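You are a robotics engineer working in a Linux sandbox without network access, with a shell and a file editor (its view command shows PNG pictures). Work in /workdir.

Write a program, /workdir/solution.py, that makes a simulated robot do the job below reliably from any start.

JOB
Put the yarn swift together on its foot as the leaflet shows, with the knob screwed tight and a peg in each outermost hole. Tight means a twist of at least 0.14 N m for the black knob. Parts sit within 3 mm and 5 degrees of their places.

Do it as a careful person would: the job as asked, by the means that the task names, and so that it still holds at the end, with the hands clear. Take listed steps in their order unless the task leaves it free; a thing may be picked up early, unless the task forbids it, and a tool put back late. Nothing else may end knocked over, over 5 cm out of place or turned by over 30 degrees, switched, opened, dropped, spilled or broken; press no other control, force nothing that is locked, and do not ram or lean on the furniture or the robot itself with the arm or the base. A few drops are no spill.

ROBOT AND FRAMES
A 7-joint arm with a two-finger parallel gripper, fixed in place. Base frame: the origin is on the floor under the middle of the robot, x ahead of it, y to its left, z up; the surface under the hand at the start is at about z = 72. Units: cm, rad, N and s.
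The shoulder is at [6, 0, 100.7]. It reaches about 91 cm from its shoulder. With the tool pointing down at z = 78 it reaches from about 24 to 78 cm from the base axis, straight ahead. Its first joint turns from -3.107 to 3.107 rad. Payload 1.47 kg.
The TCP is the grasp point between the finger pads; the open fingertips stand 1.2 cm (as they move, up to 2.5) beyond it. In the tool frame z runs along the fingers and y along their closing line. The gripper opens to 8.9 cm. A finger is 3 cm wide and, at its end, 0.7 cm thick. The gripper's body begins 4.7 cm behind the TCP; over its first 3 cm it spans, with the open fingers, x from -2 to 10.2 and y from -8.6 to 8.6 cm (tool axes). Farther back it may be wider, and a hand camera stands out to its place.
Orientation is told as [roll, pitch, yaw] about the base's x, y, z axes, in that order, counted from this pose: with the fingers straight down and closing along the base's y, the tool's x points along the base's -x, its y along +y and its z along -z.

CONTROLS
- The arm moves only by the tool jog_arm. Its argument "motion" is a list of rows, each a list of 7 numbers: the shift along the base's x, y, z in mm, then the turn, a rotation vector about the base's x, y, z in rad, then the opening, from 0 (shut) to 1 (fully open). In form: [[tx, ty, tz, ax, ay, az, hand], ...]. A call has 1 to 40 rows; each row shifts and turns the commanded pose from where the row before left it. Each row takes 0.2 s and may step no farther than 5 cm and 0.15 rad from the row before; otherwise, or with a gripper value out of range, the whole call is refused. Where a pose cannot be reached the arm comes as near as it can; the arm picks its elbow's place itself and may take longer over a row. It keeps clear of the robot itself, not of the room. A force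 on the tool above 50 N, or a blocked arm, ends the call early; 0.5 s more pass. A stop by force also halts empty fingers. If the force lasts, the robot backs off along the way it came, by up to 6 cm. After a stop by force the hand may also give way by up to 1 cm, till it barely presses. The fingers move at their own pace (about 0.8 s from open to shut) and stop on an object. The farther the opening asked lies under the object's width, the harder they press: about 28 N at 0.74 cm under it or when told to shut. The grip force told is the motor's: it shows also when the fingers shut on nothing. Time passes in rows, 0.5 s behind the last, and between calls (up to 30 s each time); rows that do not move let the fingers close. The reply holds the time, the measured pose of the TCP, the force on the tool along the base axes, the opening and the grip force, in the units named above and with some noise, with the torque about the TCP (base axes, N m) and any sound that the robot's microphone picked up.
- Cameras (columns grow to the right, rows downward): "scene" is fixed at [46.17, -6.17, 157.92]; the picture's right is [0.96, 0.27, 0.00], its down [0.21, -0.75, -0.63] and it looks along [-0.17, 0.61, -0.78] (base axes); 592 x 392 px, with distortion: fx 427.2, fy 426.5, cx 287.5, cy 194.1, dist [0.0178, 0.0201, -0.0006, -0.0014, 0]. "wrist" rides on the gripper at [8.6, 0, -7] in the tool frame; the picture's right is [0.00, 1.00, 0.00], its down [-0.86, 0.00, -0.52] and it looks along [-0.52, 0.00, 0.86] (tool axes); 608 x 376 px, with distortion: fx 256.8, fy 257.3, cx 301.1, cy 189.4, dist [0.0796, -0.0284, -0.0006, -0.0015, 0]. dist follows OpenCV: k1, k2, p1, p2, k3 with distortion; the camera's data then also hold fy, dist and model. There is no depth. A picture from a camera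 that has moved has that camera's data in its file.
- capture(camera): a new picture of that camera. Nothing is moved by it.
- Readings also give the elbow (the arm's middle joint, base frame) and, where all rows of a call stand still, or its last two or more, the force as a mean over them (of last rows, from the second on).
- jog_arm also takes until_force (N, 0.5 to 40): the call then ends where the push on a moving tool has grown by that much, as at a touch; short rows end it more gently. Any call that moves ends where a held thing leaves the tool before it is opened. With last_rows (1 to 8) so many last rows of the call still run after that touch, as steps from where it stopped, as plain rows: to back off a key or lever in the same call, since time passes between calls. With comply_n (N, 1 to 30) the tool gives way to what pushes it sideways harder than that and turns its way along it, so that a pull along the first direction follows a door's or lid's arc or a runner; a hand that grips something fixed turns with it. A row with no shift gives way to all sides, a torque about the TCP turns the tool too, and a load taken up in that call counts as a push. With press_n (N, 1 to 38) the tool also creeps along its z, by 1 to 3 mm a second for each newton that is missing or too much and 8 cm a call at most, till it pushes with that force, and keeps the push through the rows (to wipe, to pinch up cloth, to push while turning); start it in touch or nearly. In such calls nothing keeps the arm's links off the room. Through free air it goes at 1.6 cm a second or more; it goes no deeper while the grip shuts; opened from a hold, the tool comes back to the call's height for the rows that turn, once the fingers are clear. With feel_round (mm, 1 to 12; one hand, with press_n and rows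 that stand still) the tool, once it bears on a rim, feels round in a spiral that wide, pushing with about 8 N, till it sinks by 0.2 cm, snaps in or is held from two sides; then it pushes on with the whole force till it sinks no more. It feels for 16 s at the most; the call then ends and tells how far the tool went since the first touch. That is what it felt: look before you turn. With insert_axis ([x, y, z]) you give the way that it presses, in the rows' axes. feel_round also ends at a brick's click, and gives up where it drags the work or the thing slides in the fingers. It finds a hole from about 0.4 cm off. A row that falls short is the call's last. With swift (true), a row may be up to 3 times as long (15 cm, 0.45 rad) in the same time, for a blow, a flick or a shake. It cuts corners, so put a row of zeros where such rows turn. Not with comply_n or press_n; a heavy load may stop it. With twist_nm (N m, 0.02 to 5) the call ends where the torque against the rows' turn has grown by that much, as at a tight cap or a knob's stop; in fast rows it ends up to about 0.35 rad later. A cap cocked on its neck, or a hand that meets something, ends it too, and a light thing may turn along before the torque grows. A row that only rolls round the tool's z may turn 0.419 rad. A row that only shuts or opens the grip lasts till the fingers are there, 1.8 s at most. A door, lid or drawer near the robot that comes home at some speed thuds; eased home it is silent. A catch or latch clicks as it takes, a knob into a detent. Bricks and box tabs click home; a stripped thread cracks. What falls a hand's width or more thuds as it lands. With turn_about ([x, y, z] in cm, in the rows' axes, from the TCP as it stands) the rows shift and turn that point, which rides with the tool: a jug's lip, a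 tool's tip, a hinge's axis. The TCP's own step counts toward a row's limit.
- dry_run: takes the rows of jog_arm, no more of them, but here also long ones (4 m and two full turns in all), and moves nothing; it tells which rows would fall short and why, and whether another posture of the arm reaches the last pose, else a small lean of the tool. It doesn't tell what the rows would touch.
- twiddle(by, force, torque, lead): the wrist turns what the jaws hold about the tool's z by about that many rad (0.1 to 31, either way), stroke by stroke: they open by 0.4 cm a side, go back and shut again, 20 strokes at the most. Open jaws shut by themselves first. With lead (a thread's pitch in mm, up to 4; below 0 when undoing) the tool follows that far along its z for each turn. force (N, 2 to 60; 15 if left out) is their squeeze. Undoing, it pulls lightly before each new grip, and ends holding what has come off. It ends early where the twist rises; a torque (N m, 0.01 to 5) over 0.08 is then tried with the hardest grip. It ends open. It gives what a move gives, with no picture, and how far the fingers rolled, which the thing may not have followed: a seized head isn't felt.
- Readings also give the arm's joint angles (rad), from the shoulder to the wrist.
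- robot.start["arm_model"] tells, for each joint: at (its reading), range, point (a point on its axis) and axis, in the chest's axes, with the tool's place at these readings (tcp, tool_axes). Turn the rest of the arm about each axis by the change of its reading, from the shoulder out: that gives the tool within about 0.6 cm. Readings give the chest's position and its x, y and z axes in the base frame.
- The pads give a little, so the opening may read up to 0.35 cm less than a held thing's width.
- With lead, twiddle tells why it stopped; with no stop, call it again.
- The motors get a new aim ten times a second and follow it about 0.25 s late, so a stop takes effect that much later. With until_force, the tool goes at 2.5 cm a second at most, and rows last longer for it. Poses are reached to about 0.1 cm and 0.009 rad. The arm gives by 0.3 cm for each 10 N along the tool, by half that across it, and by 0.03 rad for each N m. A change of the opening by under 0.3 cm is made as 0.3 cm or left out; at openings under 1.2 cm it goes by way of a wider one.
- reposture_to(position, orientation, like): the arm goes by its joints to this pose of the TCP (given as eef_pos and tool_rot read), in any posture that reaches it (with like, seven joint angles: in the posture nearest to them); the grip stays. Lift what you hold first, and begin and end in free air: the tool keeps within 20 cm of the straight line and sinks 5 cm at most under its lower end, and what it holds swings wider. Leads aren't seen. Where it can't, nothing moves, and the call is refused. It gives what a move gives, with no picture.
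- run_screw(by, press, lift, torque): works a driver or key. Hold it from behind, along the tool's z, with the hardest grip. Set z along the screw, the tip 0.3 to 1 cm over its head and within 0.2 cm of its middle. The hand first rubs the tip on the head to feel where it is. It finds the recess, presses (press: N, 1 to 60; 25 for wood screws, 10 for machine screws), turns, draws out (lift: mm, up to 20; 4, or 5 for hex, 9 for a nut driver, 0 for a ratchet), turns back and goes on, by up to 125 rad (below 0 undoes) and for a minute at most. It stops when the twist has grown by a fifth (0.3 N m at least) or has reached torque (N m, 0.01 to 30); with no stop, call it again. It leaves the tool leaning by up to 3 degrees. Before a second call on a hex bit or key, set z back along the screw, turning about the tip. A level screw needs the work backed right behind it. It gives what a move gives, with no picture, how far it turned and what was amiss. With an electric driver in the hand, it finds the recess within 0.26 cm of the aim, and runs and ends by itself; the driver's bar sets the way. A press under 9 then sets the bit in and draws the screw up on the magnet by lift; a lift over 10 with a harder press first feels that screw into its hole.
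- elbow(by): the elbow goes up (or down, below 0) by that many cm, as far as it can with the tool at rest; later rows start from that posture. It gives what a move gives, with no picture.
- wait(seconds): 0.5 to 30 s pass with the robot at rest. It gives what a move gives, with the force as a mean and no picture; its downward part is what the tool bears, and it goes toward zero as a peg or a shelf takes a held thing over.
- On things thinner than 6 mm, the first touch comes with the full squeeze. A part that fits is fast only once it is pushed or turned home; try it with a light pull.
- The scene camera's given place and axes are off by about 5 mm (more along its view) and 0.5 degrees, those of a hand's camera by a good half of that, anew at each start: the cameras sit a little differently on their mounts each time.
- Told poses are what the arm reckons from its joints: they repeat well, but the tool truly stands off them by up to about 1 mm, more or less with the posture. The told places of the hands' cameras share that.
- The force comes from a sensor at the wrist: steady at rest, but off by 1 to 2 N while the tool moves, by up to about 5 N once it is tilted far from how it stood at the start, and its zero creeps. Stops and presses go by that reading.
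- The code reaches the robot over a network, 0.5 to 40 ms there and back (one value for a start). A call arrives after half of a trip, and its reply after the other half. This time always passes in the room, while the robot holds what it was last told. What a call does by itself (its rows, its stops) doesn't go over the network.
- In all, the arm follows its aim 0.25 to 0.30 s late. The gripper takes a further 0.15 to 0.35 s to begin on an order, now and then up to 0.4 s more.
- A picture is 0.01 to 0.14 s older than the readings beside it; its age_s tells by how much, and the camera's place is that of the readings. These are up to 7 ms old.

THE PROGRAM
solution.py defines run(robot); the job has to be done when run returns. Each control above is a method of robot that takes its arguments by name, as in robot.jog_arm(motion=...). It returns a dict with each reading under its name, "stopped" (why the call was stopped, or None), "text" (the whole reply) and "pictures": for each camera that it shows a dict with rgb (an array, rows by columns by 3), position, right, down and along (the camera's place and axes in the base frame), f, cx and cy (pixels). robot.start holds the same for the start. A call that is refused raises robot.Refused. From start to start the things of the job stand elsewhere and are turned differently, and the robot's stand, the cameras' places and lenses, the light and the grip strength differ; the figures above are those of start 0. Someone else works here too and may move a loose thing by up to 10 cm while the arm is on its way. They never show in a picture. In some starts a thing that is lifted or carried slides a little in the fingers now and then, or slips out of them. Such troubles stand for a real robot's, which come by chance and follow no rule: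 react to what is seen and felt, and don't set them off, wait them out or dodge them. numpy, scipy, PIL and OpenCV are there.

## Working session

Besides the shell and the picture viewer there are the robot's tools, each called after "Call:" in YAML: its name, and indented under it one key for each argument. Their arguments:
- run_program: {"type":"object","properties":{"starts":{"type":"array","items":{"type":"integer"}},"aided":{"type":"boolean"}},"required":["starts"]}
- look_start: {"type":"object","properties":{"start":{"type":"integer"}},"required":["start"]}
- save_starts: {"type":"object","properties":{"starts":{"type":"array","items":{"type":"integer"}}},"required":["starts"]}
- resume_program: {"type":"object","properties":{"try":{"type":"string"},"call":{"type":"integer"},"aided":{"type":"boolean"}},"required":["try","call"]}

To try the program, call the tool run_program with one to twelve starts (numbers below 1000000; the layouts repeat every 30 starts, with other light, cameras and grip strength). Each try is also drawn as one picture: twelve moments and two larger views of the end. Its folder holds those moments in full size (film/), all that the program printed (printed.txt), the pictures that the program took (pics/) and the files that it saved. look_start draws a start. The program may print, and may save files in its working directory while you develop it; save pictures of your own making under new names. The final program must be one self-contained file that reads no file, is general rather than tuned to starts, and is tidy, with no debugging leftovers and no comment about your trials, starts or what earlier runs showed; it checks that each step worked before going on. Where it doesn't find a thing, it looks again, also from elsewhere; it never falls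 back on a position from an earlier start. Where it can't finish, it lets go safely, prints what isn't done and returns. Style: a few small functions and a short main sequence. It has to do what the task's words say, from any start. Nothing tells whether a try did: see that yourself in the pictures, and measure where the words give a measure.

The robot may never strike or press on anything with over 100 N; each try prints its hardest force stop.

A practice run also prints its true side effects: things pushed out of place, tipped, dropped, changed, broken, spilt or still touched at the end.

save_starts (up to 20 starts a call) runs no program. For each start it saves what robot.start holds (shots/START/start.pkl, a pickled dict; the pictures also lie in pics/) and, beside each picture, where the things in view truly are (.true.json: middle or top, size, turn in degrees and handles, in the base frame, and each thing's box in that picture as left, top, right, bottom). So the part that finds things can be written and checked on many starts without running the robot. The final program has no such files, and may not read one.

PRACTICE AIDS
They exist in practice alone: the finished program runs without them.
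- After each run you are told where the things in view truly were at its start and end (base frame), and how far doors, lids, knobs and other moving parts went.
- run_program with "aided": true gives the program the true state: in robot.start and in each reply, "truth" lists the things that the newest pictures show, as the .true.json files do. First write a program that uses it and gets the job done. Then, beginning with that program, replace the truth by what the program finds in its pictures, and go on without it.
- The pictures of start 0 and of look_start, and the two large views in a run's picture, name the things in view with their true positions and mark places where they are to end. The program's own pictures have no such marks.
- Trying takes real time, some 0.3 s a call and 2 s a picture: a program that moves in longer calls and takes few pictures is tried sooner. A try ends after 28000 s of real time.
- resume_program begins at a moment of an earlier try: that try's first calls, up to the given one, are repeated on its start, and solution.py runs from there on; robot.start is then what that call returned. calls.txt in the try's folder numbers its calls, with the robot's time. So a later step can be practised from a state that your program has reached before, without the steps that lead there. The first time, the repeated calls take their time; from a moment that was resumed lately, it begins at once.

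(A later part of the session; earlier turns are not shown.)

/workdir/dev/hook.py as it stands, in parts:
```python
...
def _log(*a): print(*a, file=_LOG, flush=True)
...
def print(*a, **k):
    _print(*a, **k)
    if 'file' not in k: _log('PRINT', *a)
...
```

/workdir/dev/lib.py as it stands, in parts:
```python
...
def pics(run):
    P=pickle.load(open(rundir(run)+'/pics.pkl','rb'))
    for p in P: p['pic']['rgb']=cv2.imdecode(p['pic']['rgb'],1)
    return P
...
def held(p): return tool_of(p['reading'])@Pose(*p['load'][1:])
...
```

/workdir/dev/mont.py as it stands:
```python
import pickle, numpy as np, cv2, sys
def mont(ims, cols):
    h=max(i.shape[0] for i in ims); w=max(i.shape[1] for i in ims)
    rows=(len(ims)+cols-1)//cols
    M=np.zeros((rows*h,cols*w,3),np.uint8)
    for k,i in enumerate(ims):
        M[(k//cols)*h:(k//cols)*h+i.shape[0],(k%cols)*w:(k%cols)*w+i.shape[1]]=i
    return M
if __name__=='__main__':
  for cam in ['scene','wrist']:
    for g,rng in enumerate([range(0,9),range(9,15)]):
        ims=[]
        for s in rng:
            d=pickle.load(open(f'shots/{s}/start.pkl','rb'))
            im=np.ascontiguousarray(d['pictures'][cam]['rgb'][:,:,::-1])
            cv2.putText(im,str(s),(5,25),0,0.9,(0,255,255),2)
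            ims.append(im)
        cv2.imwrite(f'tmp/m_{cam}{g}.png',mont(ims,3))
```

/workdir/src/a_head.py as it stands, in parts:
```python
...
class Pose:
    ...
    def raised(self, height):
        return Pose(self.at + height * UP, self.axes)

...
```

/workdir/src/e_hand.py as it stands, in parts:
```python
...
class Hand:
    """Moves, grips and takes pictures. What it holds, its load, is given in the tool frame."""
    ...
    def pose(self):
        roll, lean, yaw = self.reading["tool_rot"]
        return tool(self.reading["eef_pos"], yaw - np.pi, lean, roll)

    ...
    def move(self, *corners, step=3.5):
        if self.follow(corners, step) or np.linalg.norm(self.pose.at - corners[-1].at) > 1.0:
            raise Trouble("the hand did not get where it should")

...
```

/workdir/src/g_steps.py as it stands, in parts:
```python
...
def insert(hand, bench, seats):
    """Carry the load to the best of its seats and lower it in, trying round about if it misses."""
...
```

```bash
cd /workdir && cat src/g_steps.py; cat dev/hook.py; cat dev/build.sh; ls tmp dev
```

```text
# ------------------------------------------------------------------ taking and fitting parts

IN_HAND = {"washer": [0.3, 0.3, 0.3, 0, 0, 0], "knob": [0.3, 0.3, 0.1, 0, 0, 0], "peg": [0.3, 0.3, 0.2, 0.05, 0.05, 0],
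           **dict.fromkeys(ARMS, [0.5, 0.05, 0.4, 0, 0.07, 0.005])}
# Heights above its seat: where a part meets its mate, and under which it has passed every edge.
ENTRY = {"washer": 3.5, "dark": 3.0, "pale": 2.1, "knob": 1.1, "peg": TENON}
CLEAR = {"washer": 0.8, "dark": 0.6, "pale": 0.5}
SEARCH = [np.zeros(3)] * 2 + [radius * heading(a) for radius, count in ((0.16, 6), (0.32, 12))
                              for a in np.linspace(0, 2 * np.pi, count, endpoint=False)]


def pick(hand, bench, part, seats=None):
    """Measure a loose part from both sides and from just above, take it and lift it off."""
    score, facing, lean = best_grip(bench, part, seats)
    if score < 0:
        raise Trouble(f"no room to take the {part.kind}")
    above = grip_at(part, facing, lean).raised(10)
    views = [look_from(hand, bench, above.nudged(np.array([0, side, 0, 0, 0, 0]))) for side in (-7, 7)]
    part.pose, share = measure(part.kind, part.pose, views, ON_TABLE[part.kind], 0.6)
    score, facing, lean = best_grip(bench, part, seats)
    if share < 0.4 or score < 0:
        raise Trouble(f"the {part.kind} is not where it was")
    hand.opening = HOLD[part.kind][2]
    travel(hand, bench, grip_at(part, facing, lean).raised(4.5))
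    if measure(part.kind, part.pose, [hand.look()], 0.1 * np.array(ON_TABLE[part.kind]), 0.3)[1] < 0.35:
        raise Trouble(f"the {part.kind} has moved")
    if hand.lower(grip_at(part, facing, lean), force=5.0, step=0.3):
        raise Trouble(f"the fingers met something at the {part.kind}")
    hand.open_to(0.0)
    if abs(hand.width - WIDTH[part.kind]) > 0.35:
        hand.open_to(HOLD[part.kind][2])
        raise Trouble(f"the fingers missed the {part.kind}")
    bench.loose.remove(part)
    hand.load = in_fingers(hand.pose, part)
    hand.move(hand.pose.raised(3.0), step=1.0)


def sight_load(hand, view):
    """Measure how the part sits in the fingers, where it may have slid."""
    kind = hand.load.kind
    guesses = [hand.held @ flat((slid, 0, 0)) for slid in ((0, -0.5, 0.5, -1, 1) if kind in ARMS else (0,))]
    pose, share = max((measure(kind, guess, [view], IN_HAND[kind], 0.7) for guess in guesses), key=lambda fit: round(fit[1], 1))
    if share > 0.3:
        hand.load.pose = hand.pose.inverse() @ pose


def sight_seat(hand, bench, seat):
    """Hold the load over its seat and measure both in one picture. Returns the seat's place in the room."""
    kind = hand.load.kind
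    hover = (bench.cross @ seat @ hand.load.pose.inverse()).raised(HOVER[kind])
    if kind == "peg":
        hover.at -= 1.2 * heading(tool_angles(hover)[0])
    travel(hand, bench, hover)
    view = hand.look()
    sight_load(hand, view)
    sight_cross(bench, [view], near_hub=kind != "peg")
    goal = bench.cross @ seat
    if kind == "peg":
        hole = centre_hole(view, goal.at + TENON * UP, goal.axes)
        if apart(hole, goal.at) < 0.5:
            goal.at = hole - TENON * UP
    return goal


def let_go(hand):
    hand.open_to(HOLD[hand.load.kind][2])


def sink(hand, goal):
    """Lower the load until it is at goal or gets no farther. Returns how high above goal it stays."""
    height = hand.held.at[2] - goal.at[2]
    for _ in range(4):
        before, touched = height, hand.lower(hand.pose.raised(-height), force=3.0)
        height = hand.held.at[2] - goal.at[2]
        if not touched or not 0.15 < height < before - 0.15:
            break
    return height


def slip_on(hand, goal):
    """Slide the washer or an arm down the spindle, which has a step in it."""
    kind = hand.load.kind
    for _ in range(3):
        height = sink(hand, goal)
        if not CLEAR[kind] < height < ENTRY[kind] - 0.5:
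            return height < CLEAR[kind]
        hand.feel_round(1.5)
    return False


def set_on_thread(hand, goal):
    for _ in range(2):
        if sink(hand, goal) < ENTRY["knob"] + 0.2 and hand.is_held():
            return True
        hand.feel_round(3.0)
    return hand.is_held()


def drop_in(hand, goal):
    """The cross tips at the least push and would toss its pegs, so a peg falls the last bit by itself."""
    return not hand.lower(hand.pose.raised(goal.at[2] + 0.2 - hand.held.at[2]), force=1.5, step=0.1)


def insert(hand, bench, seats):
    """Carry the load to the best of its seats and lower it in, trying round about if it misses."""
    kind, seat = hand.load.kind, best_seat(bench, hand.load, seats)[1]
    lower_in = {"knob": set_on_thread, "peg": drop_in}.get(kind, slip_on)
    for offset in SEARCH:
        goal = sight_seat(hand, bench, seat) @ flat(offset)
        hand.bring(goal.raised(ENTRY[kind] + 0.4))
        if lower_in(hand, goal):
            let_go(hand)
            return Part(kind, seat)
        hand.move(hand.pose.raised(goal.at[2] + ENTRY[kind] + 0.6 - hand.held.at[2]), step=0.2)
    raise Trouble(f"the {kind} does not find its seat")


def tighten(hand, bench):
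    """Screw the knob down from straight above until the twist rises."""
    knob = Part("knob", flat(at_height(bench.cross.at, KNOB_ON_THREAD)))
    grip = grip_at(knob, tool_angles(hand.pose)[0], 0.0)
    hand.move(grip, step=0.5)
    hand.move(grip)
    for _ in range(5):
        hand.reading = hand.robot.twiddle(by=15.0, force=15.0, torque=TIGHT, lead=1.25)
        hand.opening = hand.width
        if hand.reading["stopped"]:
            break
    if "torque asked" not in (hand.reading["stopped"] or ""):
        raise Trouble("the knob does not come tight")
    if abs(grip.at[2] - hand.pose.at[2] - (KNOB_ON_THREAD - SEAT["knob"])) > 0.35:
        raise Trouble("the knob has not run down its thread")


def fit(hand, bench, kind, seats):
    """Take a part of a kind and set it in. Returns it as it should now sit."""
    part = max(of_kind(bench.loose, kind), key=lambda part: best_grip(bench, part, seats)[0])
    pick(hand, bench, part, seats)
    part = insert(hand, bench, seats)
    if kind == "knob":
        tighten(hand, bench)
    hand.move(hand.pose.raised(4.0), step=1.0)
    return part


def cross_merit(bench, angle, knob):
    """How well a cross at this angle keeps clear of the pegs and the loose arms and lets the hand get at the knob."""
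    trial = replace(bench, cross=flat(bench.cross.at, angle), fitted=[Part(kind, SEATS[kind][0]) for kind in ARMS],
                    loose=of_kind(bench.loose, "peg", "block", "knob"))
    arms = np.vstack([arm.bulk(trial.cross) for arm in trial.fitted])
    to_pegs = min([gaps(arms, peg.bulk())[0].min() for peg in of_kind(bench.loose, "peg")], default=9.0)
    to_pale = min([gaps(trial.fitted[0].bulk(trial.cross), arm.bulk())[0].min() for arm in of_kind(bench.loose, "pale")])
    farthest = apart(trial.cross.place(hole_points("cross")), SHOULDER).max()
    to_knob = best_grip(trial, knob)[0] if knob else 1.0
    return min(to_pegs / 3, to_pale / 1.5, to_knob / 0.7, 1.0) + 0.01 * to_pegs - 0.02 * (farthest - apart(bench.foot.at, SHOULDER) - 12)


def best_cross(bench, knob):
    return max((cross_merit(bench, angle, knob), angle) for angle in np.radians(np.arange(0, 180, 7.5)))


def free_spot(bench):
    """A place on the bare table, near the foot, that stays free when the cross is on."""
    spots = [bench.cross.place(radius * heading(angle)) for radius in (11, 13, 15, 17, 19)
             for angle in np.radians([a + b for a in (45, 135, 225, 315) for b in (-12, 0, 12)])]
    spots = [at_height(spot, TABLE) for spot in spots]
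    disc = np.array([radius * heading(angle) for radius in (1.5, 3, 4.5) for angle in SPINS[::3]])

    def merit(spot):
        table, seen = np.sum([view.sample(["table"], spot + disc) for view in bench.views], axis=0)
        room = gaps(Part("knob", flat(spot)).bulk(), bench.obstacles())[0].min()
        to_leaflet = -bench.leaflet.local(spot)[0]
        return 10 * table.sum() / max(seen.sum(), 1) + 0.3 * min(room, 5, to_leaflet - 6) - 0.02 * apart(spot, SHOULDER)

    return max(spots, key=merit)


def put_down(hand, bench):
    """Set the load down on a free spot of the table."""
    goal = Pose(free_spot(bench), hand.held.axes) @ hand.load.pose.inverse()
    travel(hand, bench, goal.raised(2.0))
    hand.lower(goal.raised(-0.1))
    let_go(hand)
    hand.move(hand.pose.raised(4.0), step=1.0)


def lay_out_cross(hand, bench):
    """Choose how the cross is to stand; move the knob aside if it would be in the way."""
    knob = of_kind(bench.loose, "knob")[0]
    merit, angle = best_cross(bench, knob)
    if merit < 0.8:
        bench.cross = flat(bench.cross.at, best_cross(bench, None)[1])
        pick(hand, bench, knob)
        put_down(hand, bench)
        survey(hand, bench)
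    else:
        bench.cross = flat(bench.cross.at, angle)


def spun(point):
    return [flat(point, angle) for angle in SPINS]


SEATS = {"washer": spun((SEAT["washer"] - SEAT["dark"]) * UP), "knob": spun((SEAT["knob"] - SEAT["dark"]) * UP),
         "dark": [flat(0 * UP, angle) for angle in (0, np.pi)], "pale": [flat(0 * UP, angle) for angle in (np.pi / 2, -np.pi / 2)]}


def next_hole(bench):
    """An empty outermost hole: opposite a lone peg, so that the cross stays level, and the one by the block last."""
    holes = [HOLES[-1] * heading(k * np.pi / 2) + (SEAT["peg"] - SEAT["dark"]) * UP for k in range(4)]
    block = np.mean([peg.pose.at for peg in of_kind(bench.loose, "peg")], axis=0)
    last = np.argmin(apart(bench.cross.place(holes), block))
    filled = [any(apart(hole, peg.pose.at) < 1 for peg in of_kind(bench.fitted, "peg")) for hole in holes]
    empty = [k for k in (last + np.array([1, 3, 2, 0])) % 4 if not filled[k]]
    return holes[max(empty, key=lambda k: filled[(k + 2) % 4])]


def fit_all(hand, bench, kind):
    """Fit the parts of a kind until the pictures show them seated; after trouble, look over the table and try again."""
    for _ in range(KIT[kind] + 5):
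        part = None
        try:
            part = fit(hand, bench, kind, spun(next_hole(bench)) if kind == "peg" else SEATS[kind])
        except Trouble as trouble:
            print(f"{trouble}; looking again")
            if hand.load:
                put_down(hand, bench)
        survey(hand, bench, part)
        if len(of_kind(bench.fitted, kind)) == KIT[kind]:
            return
    raise Trouble(f"the {kind} is not fitted")


def run(robot):
    hand = Hand(robot)
    try:
        bench = get_bearings(hand)
        survey(hand, bench)
        for kind in KIT:
            if kind == "dark":
                lay_out_cross(hand, bench)
            fit_all(hand, bench, kind)
        print("done")
    except Trouble as trouble:
        print("Not done:", trouble)


# ---- practice only: logging
import pickle as _pk, time as _tm, traceback as _tb
_LOG = open('log.txt', 'w'); _PICS = []; _S = {'truth': {}, 'n': 0}
np.set_printoptions(suppress=True, linewidth=220, precision=2)
def _log(*a): print(*a, file=_LOG, flush=True)
class _Rec:
    def __init__(s, r): s.r = r; s.start = r.start; s.Refused = r.Refused; s.last = r.start
    def __getattr__(s, name):
        def call(**k):
            r = getattr(s.r, name)(**k); _S['n'] += 1
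            if name == 'capture':
                p = r['pictures'][k['camera']]; h = _S.get('hand')
                _PICS.append(dict(pic={**p, 'rgb': cv2.imencode('.png', p['rgb'])[1]}, reading={a: b for a, b in s.last.items() if a not in ('pictures', 'text')}, truth=r.get('truth'), n=_S['n'], mount=h.mount.copy(),
                                  load=None if h.load is None else (h.load.kind, h.load.pose.at.copy(), h.load.pose.axes.copy())))
                _S['truth'] = r.get('truth') or []
                _log(f"  [{_S['n']}] pic {len(_PICS) - 1}", s.last['eef_pos'], s.last['tool_rot'])
            else:
                s.last = r; extra = [l for l in r['text'].split('\n') if l.startswith('heard')]
                if r['stopped'] or extra or name != 'jog_arm' or k.get('until_force') or k.get('press_n'):
                    _log(f"  [{_S['n']}] {name} t={r['clock']}", r['eef_pos'], 'F', r['contact_force'], 'w', r['gripper_width'], (r['stopped'] or '').replace('the force on the tool changed by as much as was asked', 'TOUCH').split('; the commanded')[0][:110], extra or '', r.get('fingers rolled', ''), r.get('the tool went since the first touch', ''))
            return r
        return call
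_NAME = {'washer': 'brass washer', 'knob': 'black knob', 'dark': 'dark swift arm', 'pale': 'pale swift arm', 'peg': 'swift peg', 'cross': 'dark swift arm'}
_MID = {'washer': .25, 'knob': 1.0, 'dark': .9, 'pale': .9, 'peg': 5.0, 'cross': .9}
def _vs(kind, pose):
    T = [t for t in _S['truth'] if t['name'] == _NAME.get(kind) and 'yaw' in t]
    if not T: return ''
    c = pose.place([0, 0, _MID[kind]]); t = min(T, key=lambda t: np.linalg.norm(c - t['centre']))
    a = '' if kind in SHAPE else f" dyaw {np.degrees(wrapped(pose.angle - np.radians(t['yaw'] + 90), np.pi)):.1f}"
    return f"| err {c - t['centre']}{a} truetilt {t['tilt']}"
def _wrap(name, show):
    f = globals()[name]
    def g(*a, **k):
        if show is None: _log(name, *[x for x in a if isinstance(x, str)], *[x.kind for x in a if isinstance(x, Part)])
        r = f(*a, **k)
        if show and not (name == 'measure' and _S.get('quiet')): _log('   ', name, show(r, *a, **k))
        return r
    globals()[name] = g
_wrap('measure', lambda r, kind, pose, views, *a: f"{kind} {r[0].at} ang {np.degrees(r[0].angle):.1f} tilt {np.degrees(r[0].tilt):.1f} moved {r[0].at - pose.at} share {r[1]:.2f} views {len(views)} {_vs(kind, r[0])}")
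_wrap('calibrate', lambda r, *a: r)
_wrap('best_cross', lambda r, *a: np.round(r, 2))
_wrap('find_cross', lambda r, *a: np.degrees(r))
_wrap('is_seated', lambda r, *a: r)
for _n in ('survey', 'pick', 'insert', 'tighten', 'put_down'): _wrap(_n, None)
_sight = sight
def sight(kind, *a):
    _S['quiet'] = True; r = _sight(kind, *a); _S['quiet'] = False
    _log('    sight', kind, *[f"{p.pose.at} {_vs(kind, p.pose)[5:].split('truetilt')[0]};" for p in r]); return r
_init = Hand.__init__
def _hinit(s, r): _init(s, r); _S['hand'] = s
Hand.__init__ = _hinit
_lg = let_go
def let_go(hand): _log('    let_go', hand.load.kind, hand.held.at, 'F', hand.reading['contact_force']); _lg(hand)
_wrap('sight_seat', lambda r, hand, bench, seat: f"{r.at} shift {r.at - (bench.cross @ seat).at}")
_fa = fit_all
def fit_all(hand, bench, kind): _pk.dump((hand.mount, _dump(bench)), open(f"state_{kind}.pkl", 'wb')); _log('STATE', kind, _S['n']); _fa(hand, bench, kind)
def _dump(b): d = lambda p: (p.at, p.axes); return d(b.foot), d(b.cross), d(b.leaflet), [(p.kind, d(p.pose)) for p in b.loose], [(p.kind, d(p.pose)) for p in b.fitted]
def _load(robot, path):
    hand = Hand(robot); hand.mount, s = _pk.load(open(path, 'rb'))
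    return hand, Bench(*[Pose(*x) for x in s[:3]], *[[Part(k, Pose(*x)) for k, x in l] for l in s[3:]])
_run = run; _print = print
def print(*a, **k):
    _print(*a, **k)
    if 'file' not in k: _log('PRINT', *a)
def run(robot):
    t0 = _tm.time()
    try: _run(_Rec(robot))
    except Exception: _log(_tb.format_exc()); raise
    finally:
        _pk.dump(_PICS, open('pics.pkl', 'wb')); _log('real', round(_tm.time() - t0), 'cpu', round(_tm.process_time()), 'calls', _S['n'], 'pics', len(_PICS))
#!/bin/bash
cd /workdir; cat src/*.py > solution.py
if [ "$1" != final ]; then cat dev/hook.py $2 >> solution.py; fi
python -m py_compile solution.py && wc -l solution.py
dev:
ba.py
base.py
build.sh
cam.py
col.py
ed.py
exp.py
foot.py
foot2.py
grid.py
hook.py
l.sh
lay.py
lib.py
mont.py
ov.py
show.py
slides.py
t1.py
t2.py
t3.py
t4.py
t5.py
t6.py
tr.py
v.py
v2.py

tmp:
a.png
b.png
m_scene0.png
m_scene1.png
m_wrist0.png
m_wrist1.png
t.py
x.py
```

```bash
cd /workdir && cat tmp/x.py; cat dev/tr.py; cat dev/lib.py; cat dev/v2.py; python dev/tr.py 031_start0 peg 0 200 | head -80
```

```text
def _run(robot):
    p = _pk.load(open('/workdir/runs/025_start0/pics.pkl','rb'))[47]
    hand = Hand(robot); hand.opening = 0.0; hand.mount = p['mount']; hand.load = Part('peg', Pose(*p['load'][1:]))
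    bench = Bench(flat([30.76,47.73,72]), flat([30.76,47.73,77.7], np.radians(13.6)), flat([44,60,72],np.radians(47)), [], [Part(k, SEATS[k][0]) for k in ARMS])
    hole = HOLES[-1]*heading(-np.pi/2)+0.3*UP
    seat = best_seat(bench, hand.load, spun(hole))[1]
    def true():
        r = robot.r.capture(camera='scene'); 
        return ' '.join(f"{t['name'][:5]}{t['centre']} t{t['tilt']} y{t['yaw']:.0f} {t['foot_top_z'] if 'arm' in t['name'] else ''};" for t in r['truth'] if 'yaw' in t and ('pale' in t['name'] or t['name']=='swift peg' and t['centre'][0]<45))
    def force(t=1.0):
        hand.reading = robot.r.wait(seconds=t); return np.array(hand.reading['mean force'])
    D=[]
    for spin in (0, 0.5, 1.05, -0.7, -1.4, -2.0):
      s2 = seat @ flat(0*UP, spin)
      for r,t in ((-0.05,0),(0.3,0),(-0.05,0.13),(0,-0.35),(-0.35,0.1)):
        goal = sight_seat(hand, bench, s2)
        a = bearing(goal.at - bench.cross.at); goal.at = goal.at + r*heading(a) + t*heading(a+np.pi/2)
        hand.bring(goal.raised(1.8)); hand.look()
        hand.move(hand.pose.raised(goal.at[2] + 0.95 - hand.held.at[2]), step=0.1); hand.look()
        D.append((spin, r, t, len(_PICS)-1, bench.cross.at, a, goal.at))
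        hand.move(hand.pose.raised(goal.at[2] + 2.1 - hand.held.at[2]), step=0.2)
    _pk.dump(D, open('d.pkl','wb'))
    hand.move(hand.pose.raised(16)); hand.move(tool([22,45,105],2.0)); hand.look(); _log('RES', [(t['centre'],t['tilt']) for t in _S['truth'] if t['name']=='swift peg'])
from lib import *
P=pics('runs/'+sys.argv[1]); name=sys.argv[2]; a,b=int(sys.argv[3]),int(sys.argv[4])
for i,p in enumerate(P):
    if a<=i<=b: print(i,p['n'],*[f"{t['centre']} t{t['tilt']} y{t['yaw']:.0f};" for t in p['truth'] if name in t['name'] and 'yaw' in t and 'board' not in t['name']])
import glob, pickle, time, sys
exec(''.join(open(f).read() for f in sorted(glob.glob('/workdir/src/*.py'))))
sys.path.insert(0,'/workdir/dev')
from mont import mont
np.set_printoptions(suppress=True,linewidth=220,precision=2)
def tool_of(l): return Pose(np.array(l['eef_pos']),Rotation.from_euler('xyz',l['tool_rot']).as_matrix()@np.diag([-1.,1,-1]))
def mkview(r,l,mount=np.zeros(6),leaf=None):
    v=View(r['pictures']['wrist'],mount)
    for b in finger_boxes(l['gripper_width']): v.hide(tool_of(l).place(list(product(*b))))
    if leaf is not None: v.hide(leaflet_corners(leaf))
    return v
def rundir(a): return sorted(glob.glob(f'/workdir/runs/{a}*'))[-1] if not a.startswith('runs') else a
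def pics(run):
    P=pickle.load(open(rundir(run)+'/pics.pkl','rb'))
    for p in P: p['pic']['rgb']=cv2.imdecode(p['pic']['rgb'],1)
    return P
def pv(p,leaf=None): return mkview({'pictures':{'wrist':p['pic']}},p['reading'],p['mount'],leaf)
def held(p): return tool_of(p['reading'])@Pose(*p['load'][1:])
def bgr(p,name='',draw=None):
    im=np.ascontiguousarray(p['pic']['rgb'][:,:,::-1])
    if draw: draw(im)
    im=np.ascontiguousarray(im[::-1,::-1]); cv2.putText(im,str(name),(5,366),0,0.6,(0,255,255),1); return im
from lib import *
ims=[]
for a in sys.argv[1:]:
    run,i=a.split(':'); P=pics('runs/'+run)
    for k in i.split(','): ims.append(bgr(P[int(k)],run[4:]+':'+k))
cv2.imwrite('/workdir/tmp/a.png',mont(ims,3 if len(ims)>4 else 2))
0 2 [53.5, 37.2, 77.5] t0 y-49; [51.0, 40.1, 77.5] t0 y-49; [27.0, 63.5, 83.0] t0 y-65; [33.9, 31.0, 87.1] t4 y-46;
1 7 [53.5, 37.2, 77.5] t0 y-49; [51.0, 40.1, 77.5] t0 y-49; [27.0, 63.5, 83.0] t0 y-65; [34.5, 32.0, 84.8] t1 y-46;
2 9 [53.5, 37.2, 77.5] t0 y-49; [51.0, 40.1, 77.5] t0 y-49; [27.0, 63.5, 83.0] t0 y-65; [34.6, 32.0, 83.9] t1 y-46;
3 12 [53.5, 37.2, 77.5] t0 y-49; [51.0, 40.1, 77.5] t0 y-49; [27.0, 63.5, 83.0] t0 y-65; [33.8, 31.1, 87.0] t1 y-46;
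4 17 [53.5, 37.2, 77.5] t0 y-49; [51.0, 40.1, 77.5] t0 y-49; [27.0, 63.5, 83.0] t0 y-65; [34.6, 31.7, 84.8] t0 y-46;
5 19 [53.5, 37.2, 77.5] t0 y-49; [51.0, 40.1, 77.5] t0 y-49; [27.0, 63.3, 83.7] t2 y-65; [34.6, 31.7, 83.9] t0 y-46;
6 22 [53.5, 37.2, 77.5] t0 y-49; [51.0, 40.1, 77.5] t0 y-49; [26.9, 63.5, 83.0] t0 y-65; [33.7, 31.1, 87.0] t0 y-46;
7 27 [53.5, 37.2, 77.5] t0 y-49; [51.0, 40.1, 77.5] t0 y-49; [26.9, 63.5, 83.0] t0 y-65; [34.7, 32.1, 84.8] t0 y-46;
8 29 [53.5, 37.2, 77.5] t0 y-49; [51.0, 40.1, 77.5] t0 y-49; [26.9, 63.5, 83.0] t0 y-64; [34.7, 32.0, 84.0] t0 y-46;
9 32 [53.5, 37.2, 77.5] t0 y-49; [51.0, 40.1, 77.5] t0 y-49; [26.9, 63.5, 83.0] t0 y-64; [33.8, 31.1, 87.0] t1 y-46;
10 37 [53.5, 37.2, 77.5] t0 y-49; [51.0, 40.1, 77.5] t0 y-49; [26.9, 63.5, 83.0] t0 y-64; [34.3, 31.9, 84.8] t0 y-46;
11 39 [53.5, 37.2, 77.5] t0 y-49; [51.0, 40.1, 77.5] t0 y-49; [26.9, 63.3, 83.8] t3 y-64; [34.3, 31.8, 83.9] t0 y-46;
12 42 [53.5, 37.2, 77.5] t0 y-49; [51.0, 40.1, 77.5] t0 y-49; [26.9, 63.5, 83.0] t0 y-64; [33.8, 31.1, 87.0] t0 y-46;
13 47 [53.5, 37.2, 77.5] t0 y-49; [51.0, 40.1, 77.5] t0 y-49; [26.9, 63.5, 83.0] t0 y-64; [34.7, 32.3, 84.8] t1 y-46;
14 49 [53.5, 37.2, 77.5] t0 y-49; [51.0, 40.1, 77.5] t0 y-49; [26.9, 63.3, 83.6] t2 y-64; [34.7, 32.3, 84.0] t1 y-46;
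15 52 [53.5, 37.2, 77.5] t0 y-49; [51.0, 40.1, 77.5] t0 y-49; [26.9, 63.5, 83.0] t0 y-64; [34.4, 30.8, 87.0] t1 y-17;
16 57 [53.5, 37.2, 77.5] t0 y-49; [51.0, 40.1, 77.5] t0 y-49; [26.9, 63.5, 83.0] t0 y-64; [34.6, 32.0, 84.8] t0 y-17;
17 59 [53.5, 37.2, 77.5] t0 y-49; [51.0, 40.1, 77.5] t0 y-49; [26.9, 63.5, 83.0] t0 y-65; [34.6, 32.0, 84.0] t0 y-17;
18 62 [53.5, 37.2, 77.5] t0 y-49; [51.0, 40.1, 77.5] t0 y-49; [26.9, 63.5, 83.0] t0 y-65; [34.3, 30.8, 87.1] t0 y-17;
19 67 [53.5, 37.2, 77.5] t0 y-49; [51.0, 40.1, 77.5] t0 y-49; [26.9, 63.5, 83.0] t0 y-65; [34.7, 31.7, 84.9] t1 y-17;
20 69 [53.5, 37.2, 77.5] t0 y-49; [51.0, 40.1, 77.5] t0 y-49; [26.9, 63.3, 83.5] t2 y-64; [34.7, 31.7, 84.0] t1 y-17;
21 72 [53.5, 37.2, 77.5] t0 y-49; [51.0, 40.1, 77.5] t0 y-49; [26.9, 63.5, 83.0] t0 y-64; [34.3, 30.8, 87.1] t1 y-17;
22 77 [53.5, 37.2, 77.5] t0 y-49; [51.0, 40.1, 77.5] t0 y-49; [26.9, 63.5, 83.0] t0 y-64; [34.8, 32.1, 84.9] t0 y-17;
23 79 [53.5, 37.2, 77.5] t0 y-49; [51.0, 40.1, 77.5] t0 y-49; [27.2, 63.3, 82.9] t5 y-69; [34.7, 32.1, 84.0] t1 y-17;
24 82 [53.5, 37.2, 77.5] t0 y-49; [51.0, 40.1, 77.5] t0 y-49; [17.5, 66.3, 72.9] t90 y-26; [34.3, 30.8, 87.1] t1 y-17;
25 87 [53.5, 37.2, 77.5] t0 y-49; [51.0, 40.1, 77.5] t0 y-49; [17.5, 66.3, 72.9] t90 y-26; [34.3, 31.9, 84.8] t0 y-17;
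26 89 [53.5, 37.2, 77.5] t0 y-49; [51.0, 40.1, 77.5] t0 y-49; [17.5, 66.3, 72.9] t90 y-26; [34.4, 31.9, 84.1] t0 y-17;
27 92 [53.5, 37.2, 77.5] t0 y-49; [51.0, 40.1, 77.5] t0 y-49; [17.5, 66.3, 72.9] t90 y-26; [34.4, 30.9, 87.1] t0 y-17;
28 97 [53.5, 37.2, 77.5] t0 y-49; [51.0, 40.1, 77.5] t0 y-49; [17.5, 66.3, 72.9] t90 y-26; [34.8, 32.5, 84.8] t0 y-16;
29 99 [53.5, 37.2, 77.5] t0 y-49; [51.0, 40.1, 77.5] t0 y-49; [17.5, 66.3, 72.9] t90 y-26; [34.7, 32.5, 84.0] t0 y-16;
30 102 [53.5, 37.2, 77.5] t0 y-49; [51.0, 40.1, 77.5] t0 y-49; [17.5, 66.3, 72.9] t90 y-26; [35.0, 30.9, 87.1] t0 y15;
31 107 [53.5, 37.2, 77.5] t0 y-49; [51.0, 40.1, 77.5] t0 y-49; [17.5, 66.3, 72.9] t90 y-26; [34.7, 32.1, 84.9] t0 y15;
32 109 [53.5, 37.2, 77.5] t0 y-49; [51.0, 40.1, 77.5] t0 y-49; [17.5, 66.3, 72.9] t90 y-26; [34.8, 32.1, 84.0] t0 y15;
33 112 [53.5, 37.2, 77.5] t0 y-49; [51.0, 40.1, 77.5] t0 y-49; [17.5, 66.3, 72.9] t90 y-26; [35.1, 30.9, 87.2] t0 y15;
34 117 [53.5, 37.2, 77.5] t0 y-49; [51.0, 40.1, 77.5] t0 y-49; [17.5, 66.3, 72.9] t90 y-26; [34.8, 31.7, 84.9] t0 y16;
35 119 [53.5, 37.2, 77.5] t0 y-49; [51.0, 40.1, 77.5] t0 y-49; [17.5, 66.3, 72.9] t90 y-26; [34.8, 31.7, 84.2] t0 y16;
36 122 [53.5, 37.2, 77.5] t0 y-49; [51.0, 40.1, 77.5] t0 y-49; [17.5, 66.3, 72.9] t90 y-26; [35.1, 31.0, 87.1] t0 y15;
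37 127 [53.5, 37.2, 77.5] t0 y-49; [51.0, 40.1, 77.5] t0 y-49; [17.5, 66.3, 72.9] t90 y-26; [34.8, 32.1, 85.0] t0 y15;
38 129 [53.5, 37.2, 77.5] t0 y-49; [51.0, 40.1, 77.5] t0 y-49; [17.5, 66.3, 72.9] t90 y-26; [34.8, 32.1, 84.0] t0 y15;
39 132 [53.5, 37.2, 77.5] t0 y-49; [51.0, 40.1, 77.5] t0 y-49; [17.5, 66.3, 72.9] t90 y-26; [35.0, 31.0, 87.1] t0 y15;
40 137 [53.5, 37.2, 77.5] t0 y-49; [51.0, 40.1, 77.5] t0 y-49; [17.5, 66.3, 72.9] t90 y-26; [34.5, 32.1, 84.9] t0 y15;
41 139 [53.5, 37.2, 77.5] t0 y-49; [51.0, 40.1, 77.5] t0 y-49; [17.5, 66.3, 72.9] t90 y-26; [34.5, 32.1, 84.1] t0 y15;
42 142 [53.5, 37.2, 77.5] t0 y-49; [51.0, 40.1, 77.5] t0 y-49; [17.5, 66.3, 72.9] t90 y-26; [35.1, 31.0, 87.2] t1 y15;
43 147 [53.5, 37.2, 77.5] t0 y-49; [51.0, 40.1, 77.5] t0 y-49; [17.5, 66.3, 72.9] t90 y-26; [34.9, 32.5, 84.9] t1 y15;
44 149 [53.5, 37.2, 77.5] t0 y-49; [51.0, 40.1, 77.5] t0 y-49; [17.5, 66.3, 72.9] t90 y-26; [34.9, 32.5, 84.1] t1 y15;
45 152 [53.5, 37.2, 77.5] t0 y-49; [51.0, 40.1, 77.5] t0 y-49; [17.5, 66.3, 72.9] t90 y-26; [33.6, 32.0, 87.2] t1 y-85;
46 157 [53.5, 37.2, 77.5] t0 y-49; [51.0, 40.1, 77.5] t0 y-49; [17.5, 66.3, 72.9] t90 y-26; [35.0, 32.1, 85.0] t1 y-85;
47 159 [53.5, 37.2, 77.5] t0 y-49; [51.0, 40.1, 77.5] t0 y-49; [17.5, 66.3, 72.9] t90 y-26; [35.0, 32.1, 84.2] t1 y-85;
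48 162 [53.5, 37.2, 77.5] t0 y-49; [51.0, 40.1, 77.5] t0 y-49; [17.5, 66.3, 72.9] t90 y-26; [33.8, 32.0, 87.2] t1 y-85;
49 164 [53.5, 37.2, 77.5] t0 y-49; [51.0, 40.1, 77.5] t0 y-49; [17.5, 66.3, 72.9] t90 y-26; [35.0, 31.8, 85.3] t1 y-85;
50 166 [53.5, 37.2, 77.5] t0 y-49; [51.0, 40.1, 77.5] t0 y-49; [17.5, 66.3, 72.9] t90 y-26; [35.0, 31.9, 84.5] t1 y-85;
51 169 [53.5, 37.2, 77.5] t0 y-49; [51.0, 40.1, 77.5] t0 y-49; [17.5, 66.3, 72.9] t90 y-26; [33.8, 32.0, 87.5] t1 y-85;
52 174 [53.5, 37.2, 77.5] t0 y-49; [51.0, 40.1, 77.5] t0 y-49; [17.5, 66.3, 72.9] t90 y-26; [35.4, 32.2, 85.2] t2 y-85;
53 176 [53.5, 37.2, 77.5] t0 y-49; [51.0, 40.1, 77.5] t0 y-49; [17.5, 66.3, 72.9] t90 y-26; [35.3, 32.1, 84.4] t2 y-85;
54 179 [53.5, 37.2, 77.5] t0 y-49; [51.0, 40.1, 77.5] t0 y-49; [17.5, 66.3, 72.9] t90 y-26; [34.0, 32.0, 87.5] t1 y-85;
55 184 [53.5, 37.2, 77.5] t0 y-49; [51.0, 40.1, 77.5] t0 y-49; [17.5, 66.3, 72.9] t90 y-26; [34.8, 31.9, 85.2] t2 y-85;
56 186 [53.5, 37.2, 77.5] t0 y-49; [51.0, 40.1, 77.5] t0 y-49; [17.5, 66.3, 72.9] t90 y-26; [34.7, 32.0, 84.3] t2 y-85;
57 189 [53.5, 37.2, 77.5] t0 y-49; [51.0, 40.1, 77.5] t0 y-49; [17.5, 66.3, 72.9] t90 y-26; [34.0, 32.0, 87.5] t2 y-85;
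58 194 [53.5, 37.2, 77.5] t0 y-49; [51.0, 40.1, 77.5] t0 y-49; [17.5, 66.3, 72.9] t90 y-26; [35.1, 32.5, 85.2] t2 y-85;
59 196 [53.5, 37.2, 77.5] t0 y-49; [51.0, 40.1, 77.5] t0 y-49; [17.5, 66.3, 72.9] t90 y-26; [35.1, 32.5, 84.4] t2 y-85;
60 199 [53.5, 37.2, 77.5] t0 y-49; [51.0, 40.1, 77.5] t0 y-49; [17.5, 66.3, 72.9] t90 y-26; [34.0, 32.7, 87.5] t2 y-125;
61 204 [53.5, 37.2, 77.5] t0 y-49; [51.0, 40.1, 77.5] t0 y-49; [17.5, 66.3, 72.9] t90 y-26; [35.2, 31.9, 85.5] t3 y-125;
62 206 [53.5, 37.2, 77.5] t0 y-49; [51.0, 40.1, 77.5] t0 y-49; [17.5, 66.3, 72.9] t90 y-26; [35.1, 31.9, 84.5] t3 y-125;
63 209 [53.5, 37.2, 77.5] t0 y-49; [51.0, 40.1, 77.5] t0 y-49; [17.5, 66.3, 72.9] t90 y-26; [34.2, 32.5, 87.7] t3 y-125;
64 214 [53.5, 37.2, 77.5] t0 y-49; [51.0, 40.1, 77.5] t0 y-49; [17.5, 66.3, 72.9] t90 y-26; [35.4, 31.5, 85.4] t3 y-125;
65 216 [53.5, 37.2, 77.5] t0 y-49; [51.0, 40.1, 77.5] t0 y-49; [17.5, 66.3, 72.9] t90 y-26; [35.3, 31.5, 84.6] t3 y-125;
66 219 [53.5, 37.2, 77.5] t0 y-49; [51.0, 40.1, 77.5] t0 y-49; [17.5, 66.3, 72.9] t90 y-26; [34.2, 32.5, 87.6] t4 y-125;
67 224 [53.5, 37.2, 77.5] t0 y-49; [51.0, 40.1, 77.5] t0 y-49; [17.5, 66.3, 72.9] t90 y-26; [35.3, 31.8, 85.5] t3 y-125;
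68 226 [53.5, 37.2, 77.5] t0 y-49; [51.0, 40.1, 77.5] t0 y-49; [17.5, 66.3, 72.9] t90 y-26; [35.3, 31.9, 84.5] t3 y-125;
69 229 [53.5, 37.2, 77.5] t0 y-49; [51.0, 40.1, 77.5] t0 y-49; [17.5, 66.3, 72.9] t90 y-26; [34.3, 32.4, 87.7] t2 y-125;
70 234 [53.5, 37.2, 77.5] t0 y-49; [51.0, 40.1, 77.5] t0 y-49; [17.5, 66.3, 72.9] t90 y-26; [35.0, 31.6, 85.4] t3 y-125;
71 236 [53.5, 37.2, 77.5] t0 y-49; [51.0, 40.1, 77.5] t0 y-49; [17.5, 66.3, 72.9] t90 y-26; [34.9, 31.6, 84.5] t3 y-125;
72 239 [53.5, 37.2, 77.5] t0 y-49; [51.0, 40.1, 77.5] t0 y-49; [17.5, 66.3, 72.9] t90 y-26; [34.3, 32.5, 87.6] t3 y-125;
73 241 [53.5, 37.2, 77.5] t0 y-49; [51.0, 40.1, 77.5] t0 y-49; [17.5, 66.3, 72.9] t90 y-26; [35.2, 32.2, 85.4] t2 y-125;
74 243 [53.5, 37.2, 77.5] t0 y-49; [51.0, 40.1, 77.5] t0 y-49; [17.5, 66.3, 72.9] t90 y-26; [35.1, 32.2, 84.5] t2 y-125;
75 246 [53.5, 37.2, 77.5] t0 y-49; [51.0, 40.1, 77.5] t0 y-49; [17.5, 66.3, 72.9] t90 y-26; [34.5, 32.8, 87.6] t2 y-159;
76 251 [53.5, 37.2, 77.5] t0 y-49; [51.0, 40.1, 77.5] t0 y-49; [17.5, 66.3, 72.9] t90 y-26; [34.9, 31.6, 85.4] t2 y-160;
77 253 [53.5, 37.2, 77.5] t0 y-49; [51.0, 40.1, 77.5] t0 y-49; [17.5, 66.3, 72.9] t90 y-26; [35.0, 31.6, 84.5] t2 y-160;
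78 256 [53.5, 37.2, 77.5] t0 y-49; [51.0, 40.1, 77.5] t0 y-49; [17.5, 66.3, 72.9] t90 y-26; [34.5, 32.8, 87.6] t3 y-160;
79 261 [53.5, 37.2, 77.5] t0 y-49; [51.0, 40.1, 77.5] t0 y-49; [17.5, 66.3, 72.9] t90 y-26; [35.0, 31.3, 85.4] t2 y-160;
```

```bash
cd /workdir && sed -n '228,246p' runs/031_start0/calls.txt | cut -c1-200; ls runs/031_start0; python - <<'E'
import sys; sys.path.insert(0,'dev')
from lib import *
P=pics('runs/031_start0')
for i in (19,20,21,22,23,24):
    p=P[i]; print(i,p['n'],p['reading']['clock'],p['reading']['eef_pos'],p['reading']['contact_force'],held(p).at)
    for t in p['truth']:
        if 'yaw' in t and ('arm' in t['name'] or 'knob' in t['name'] or t['name']=='swift peg' and t['centre'][0]<45): print('    ',t['name'],t['centre'],t['tilt'],t['yaw'],t.get('foot_top_z'))
print(P[23]['truth'][0])
E
```

```text
228 668.5 s jog_arm
229 668.5 s capture
230 670.6 s jog_arm
231 672.6 s jog_arm
232 672.6 s capture
233 674.1 s jog_arm
234 675.2 s jog_arm
235 676.4 s jog_arm
236 677.5 s jog_arm
237 677.6 s capture
238 680.3 s jog_arm
239 680.4 s capture
240 682.5 s jog_arm
241 684.5 s jog_arm
242 684.5 s capture
243 686.0 s jog_arm
244 687.1 s jog_arm
245 688.3 s jog_arm
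246 689.4 s jog_arm
calls.txt
d.pkl
film
film.png
log.txt
pics
pics.pkl
printed.txt
solution.py
19 67 665.5 [34.77, 31.68, 90.05] [0.3, 0.3, -0.1] [34.76 31.75 79.88]
     dark swift arm [30.8, 47.7, 78.6] 0 -77.0 [77.7, 79.5]
     pale swift arm [30.8, 47.8, 78.6] 0 14.0 [77.7, 79.5]
     swift peg [26.9, 63.5, 83.0] 0 -65.0 [78.0, 88.0]
     swift peg [34.7, 31.7, 84.9] 1 -17.0 [79.9, 89.9]
20 69 668.5 [34.79, 31.66, 89.15] [0.4, 0.4, 0.4] [34.78 31.73 78.98]
     dark swift arm [30.8, 47.7, 78.6] 0 -77.0 [77.7, 79.5]
     pale swift arm [30.8, 47.7, 78.6] 2 14.0 [77.2, 80.1]
     swift peg [26.9, 63.3, 83.5] 2 -64.0 [78.5, 88.6]
     swift peg [34.7, 31.7, 84.0] 1 -17.0 [79.0, 89.0]
21 72 672.6 [34.3, 30.84, 92.16] [0.4, 0.5, -0.2] [34.29 30.91 81.99]
     dark swift arm [30.8, 47.7, 78.6] 0 -77.0 [77.7, 79.5]
     pale swift arm [30.8, 47.8, 78.6] 0 14.0 [77.7, 79.5]
     swift peg [26.9, 63.5, 83.0] 0 -64.0 [78.0, 88.0]
     swift peg [34.3, 30.8, 87.1] 1 -17.0 [82.1, 92.1]
22 77 677.5 [34.84, 32.15, 89.99] [0.3, 0.4, -0.2] [34.75 32.1  79.81]
     dark swift arm [30.8, 47.7, 78.6] 0 -77.0 [77.7, 79.5]
     pale swift arm [30.8, 47.8, 78.6] 0 14.0 [77.7, 79.5]
     swift peg [26.9, 63.5, 83.0] 0 -64.0 [78.0, 88.0]
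     swift peg [34.8, 32.1, 84.9] 0 -17.0 [79.9, 89.9]
23 79 680.3 [34.83, 32.15, 89.11] [0.4, 0.1, -0.1] [34.74 32.1  78.93]
     dark swift arm [30.8, 47.7, 78.6] 0 -76.0 [77.7, 79.5]
     pale swift arm [30.8, 47.8, 78.7] 2 14.0 [77.5, 79.9]
     swift peg [27.2, 63.3, 82.9] 5 -69.0 [77.9, 88.0]
     swift peg [34.7, 32.1, 84.0] 1 -17.0 [79.0, 89.0]
24 82 684.5 [34.33, 30.8, 92.24] [0.3, 0.4, -0.3] [34.24 30.77 82.06]
     dark swift arm [30.8, 47.8, 78.6] 0 -74.0 [77.7, 79.5]
     pale swift arm [30.8, 47.8, 78.6] 0 14.0 [77.7, 79.5]
     swift peg [17.5, 66.3, 72.9] 90 -26.0 [71.7, 74.1]
     swift peg [34.3, 30.8, 87.1] 1 -17.0 [82.1, 92.2]
{'name': 'dark swift arm', 'centre': [30.8, 47.7, 78.6], 'size': [2.6, 37.0, 1.8], 'yaw': -76.0, 'tilt': 0, 'foot_top_z': [77.7, 79.5]}
```

```bash
cd /workdir && cat > tmp/x.py <<'E'

def _run(robot):
    r = robot.r
    def true():
        q = r.capture(camera='wrist')
        _log(q.get('clock'), ' '.join(f"{t['name'][:5]}{t['centre']} t{t['tilt']} y{t['yaw']:.0f} {t['foot_top_z'] if 'arm' in t['name'] else ''};" for t in q['truth'] if 'yaw' in t and ('arm' in t['name'] or t['name']=='swift peg' and t['centre'][0]<45)))
    hand = Hand(robot); hand.opening = 0.0
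    true()
    hand.move(hand.pose.raised(-0.86), step=0.1)
    for k in range(25): true()
    hand.reading = robot.wait(seconds=1.0); true()
    hand.reading = robot.wait(seconds=1.0); true()
E
dev/build.sh dev tmp/x.py
```

```text
1218 solution.py
```

Call:
resume_program:
  try: "031_start0"
  call: 236
  aided: true

```text
start 0: the program ran to its end; ended at 684 s after 31 calls; force stops 0; side effects: sw peg3 is still touched; picture: runs/032_start0/film.png
truly, at the start (base frame, cm): brass washer middle [39.5, 27.6, 73.4], turned -49.0 degrees; dark swift arm middle [20.6, 54.2, 72.9], turned -18.0 degrees; pale swift arm middle [19.4, 80.5, 72.9], turned -40.0 degrees; swift peg middle [53.5, 37.2, 77.5], turned -49.0 degrees; swift peg middle [51.0, 40.1, 77.5], turned -49.0 degrees; swift peg middle [50.6, 34.7, 77.5], turned -49.0 degrees; swift peg middle [48.1, 37.6, 77.5], turned -49.0 degrees; black knob middle [24.1, 33.7, 73.0], turned 82.0 degrees; peg board middle [42.9, 30.5, 73.0], turned -49.0 degrees
truly, at the end (base frame, cm): dark swift arm middle [30.8, 47.8, 78.6], turned -76.0 degrees; pale swift arm middle [30.8, 47.8, 78.6], turned 14.0 degrees; swift peg middle [53.5, 37.2, 77.5], turned -49.0 degrees; swift peg middle [51.0, 40.1, 77.5], turned -49.0 degrees; swift peg middle [34.7, 32.2, 84.0], turned -17.0 degrees; peg board middle [42.9, 30.5, 73.0], turned -49.0 degrees; leaflet middle [53.8, 63.0, 85.3], turned -43.0 degrees
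```

```bash
cd /workdir && grep -v '  \[' runs/032_start0/log.txt | cut -c1-260
```

```text
None dark [30.8, 47.7, 78.6] t0 y-77 [77.7, 79.5]; pale [30.8, 47.7, 78.6] t0 y14 [77.7, 79.5]; swift[27.0, 63.5, 83.0] t0 y-65 ; swift[34.8, 32.2, 84.9] t0 y-17 ;
None dark [30.8, 47.8, 78.6] t0 y-76 [77.7, 79.5]; pale [30.8, 47.8, 78.6] t0 y14 [77.7, 79.5]; swift[26.8, 63.5, 83.0] t0 y-64 ; swift[34.7, 32.2, 84.0] t0 y-17 ;
None dark [30.8, 47.8, 78.6] t0 y-76 [77.7, 79.5]; pale [30.8, 47.8, 78.6] t0 y14 [77.7, 79.5]; swift[26.8, 63.5, 83.0] t0 y-64 ; swift[34.7, 32.2, 84.0] t0 y-17 ;
None dark [30.8, 47.8, 78.6] t0 y-76 [77.7, 79.5]; pale [30.8, 47.8, 78.6] t0 y14 [77.7, 79.5]; swift[26.8, 63.5, 83.0] t0 y-64 ; swift[34.7, 32.2, 84.0] t0 y-17 ;
None dark [30.8, 47.8, 78.6] t0 y-76 [77.7, 79.5]; pale [30.8, 47.8, 78.6] t0 y14 [77.7, 79.5]; swift[26.8, 63.5, 83.0] t0 y-64 ; swift[34.7, 32.2, 84.0] t0 y-17 ;
None dark [30.8, 47.8, 78.6] t0 y-76 [77.7, 79.5]; pale [30.8, 47.8, 78.6] t0 y14 [77.7, 79.5]; swift[26.8, 63.5, 83.0] t0 y-64 ; swift[34.7, 32.2, 84.0] t0 y-17 ;
None dark [30.8, 47.8, 78.6] t0 y-76 [77.7, 79.5]; pale [30.8, 47.8, 78.6] t0 y14 [77.7, 79.5]; swift[26.8, 63.5, 83.0] t0 y-64 ; swift[34.7, 32.2, 84.0] t0 y-17 ;
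None dark [30.8, 47.8, 78.6] t0 y-76 [77.7, 79.5]; pale [30.8, 47.8, 78.6] t0 y14 [77.7, 79.5]; swift[26.8, 63.5, 83.0] t0 y-64 ; swift[34.7, 32.2, 84.0] t0 y-17 ;
None dark [30.8, 47.8, 78.6] t0 y-76 [77.7, 79.5]; pale [30.8, 47.8, 78.6] t0 y14 [77.7, 79.5]; swift[26.8, 63.5, 83.0] t0 y-64 ; swift[34.7, 32.2, 84.0] t0 y-17 ;
None dark [30.8, 47.8, 78.6] t0 y-76 [77.7, 79.5]; pale [30.8, 47.8, 78.6] t0 y14 [77.7, 79.5]; swift[26.8, 63.5, 83.0] t0 y-64 ; swift[34.7, 32.2, 84.0] t0 y-17 ;
None dark [30.8, 47.8, 78.6] t0 y-76 [77.7, 79.5]; pale [30.8, 47.8, 78.6] t0 y14 [77.7, 79.5]; swift[26.8, 63.5, 83.0] t0 y-64 ; swift[34.7, 32.2, 84.0] t0 y-17 ;
None dark [30.8, 47.8, 78.6] t0 y-76 [77.7, 79.5]; pale [30.8, 47.8, 78.6] t0 y14 [77.7, 79.5]; swift[26.8, 63.5, 83.0] t0 y-64 ; swift[34.7, 32.2, 84.0] t0 y-17 ;
None dark [30.8, 47.8, 78.6] t0 y-76 [77.7, 79.5]; pale [30.8, 47.8, 78.6] t0 y14 [77.7, 79.5]; swift[26.8, 63.5, 83.0] t0 y-64 ; swift[34.7, 32.2, 84.0] t0 y-17 ;
None dark [30.8, 47.8, 78.6] t0 y-76 [77.7, 79.5]; pale [30.8, 47.8, 78.6] t0 y14 [77.7, 79.5]; swift[26.8, 63.5, 83.0] t0 y-64 ; swift[34.7, 32.2, 84.0] t0 y-17 ;
None dark [30.8, 47.8, 78.6] t0 y-76 [77.7, 79.5]; pale [30.8, 47.8, 78.6] t0 y14 [77.7, 79.5]; swift[26.8, 63.5, 83.0] t0 y-64 ; swift[34.7, 32.2, 84.0] t0 y-17 ;
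None dark [30.8, 47.8, 78.6] t0 y-76 [77.7, 79.5]; pale [30.8, 47.8, 78.6] t0 y14 [77.7, 79.5]; swift[26.8, 63.5, 83.0] t0 y-64 ; swift[34.7, 32.2, 84.0] t0 y-17 ;
None dark [30.8, 47.8, 78.6] t0 y-76 [77.7, 79.5]; pale [30.8, 47.8, 78.6] t0 y14 [77.7, 79.5]; swift[26.8, 63.5, 83.0] t0 y-64 ; swift[34.7, 32.2, 84.0] t0 y-17 ;
None dark [30.8, 47.8, 78.6] t0 y-76 [77.7, 79.5]; pale [30.8, 47.8, 78.6] t0 y14 [77.7, 79.5]; swift[26.8, 63.5, 83.0] t0 y-64 ; swift[34.7, 32.2, 84.0] t0 y-17 ;
None dark [30.8, 47.8, 78.6] t0 y-76 [77.7, 79.5]; pale [30.8, 47.8, 78.6] t0 y14 [77.7, 79.5]; swift[26.8, 63.5, 83.0] t0 y-64 ; swift[34.7, 32.2, 84.0] t0 y-17 ;
None dark [30.8, 47.8, 78.6] t0 y-76 [77.7, 79.5]; pale [30.8, 47.8, 78.6] t0 y14 [77.7, 79.5]; swift[26.8, 63.5, 83.0] t0 y-64 ; swift[34.7, 32.2, 84.0] t0 y-17 ;
None dark [30.8, 47.8, 78.6] t0 y-76 [77.7, 79.5]; pale [30.8, 47.8, 78.6] t0 y14 [77.7, 79.5]; swift[26.8, 63.5, 83.0] t0 y-64 ; swift[34.7, 32.2, 84.0] t0 y-17 ;
None dark [30.8, 47.8, 78.6] t0 y-76 [77.7, 79.5]; pale [30.8, 47.8, 78.6] t0 y14 [77.7, 79.5]; swift[26.8, 63.5, 83.0] t0 y-64 ; swift[34.7, 32.2, 84.0] t0 y-17 ;
None dark [30.8, 47.8, 78.6] t0 y-76 [77.7, 79.5]; pale [30.8, 47.8, 78.6] t0 y14 [77.7, 79.5]; swift[26.8, 63.5, 83.0] t0 y-64 ; swift[34.7, 32.2, 84.0] t0 y-17 ;
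None dark [30.8, 47.8, 78.6] t0 y-76 [77.7, 79.5]; pale [30.8, 47.8, 78.6] t0 y14 [77.7, 79.5]; swift[26.8, 63.5, 83.0] t0 y-64 ; swift[34.7, 32.2, 84.0] t0 y-17 ;
None dark [30.8, 47.8, 78.6] t0 y-76 [77.7, 79.5]; pale [30.8, 47.8, 78.6] t0 y14 [77.7, 79.5]; swift[26.8, 63.5, 83.0] t0 y-64 ; swift[34.7, 32.2, 84.0] t0 y-17 ;
None dark [30.8, 47.8, 78.6] t0 y-76 [77.7, 79.5]; pale [30.8, 47.8, 78.6] t0 y14 [77.7, 79.5]; swift[26.8, 63.5, 83.0] t0 y-64 ; swift[34.7, 32.2, 84.0] t0 y-17 ;
None dark [30.8, 47.8, 78.6] t0 y-76 [77.7, 79.5]; pale [30.8, 47.8, 78.6] t0 y14 [77.7, 79.5]; swift[26.8, 63.5, 83.0] t0 y-64 ; swift[34.7, 32.2, 84.0] t0 y-17 ;
None dark [30.8, 47.8, 78.6] t0 y-76 [77.7, 79.5]; pale [30.8, 47.8, 78.6] t0 y14 [77.7, 79.5]; swift[26.8, 63.5, 83.0] t0 y-64 ; swift[34.7, 32.2, 84.0] t0 y-17 ;
real 22 cpu 1 calls 3 pics 0
```

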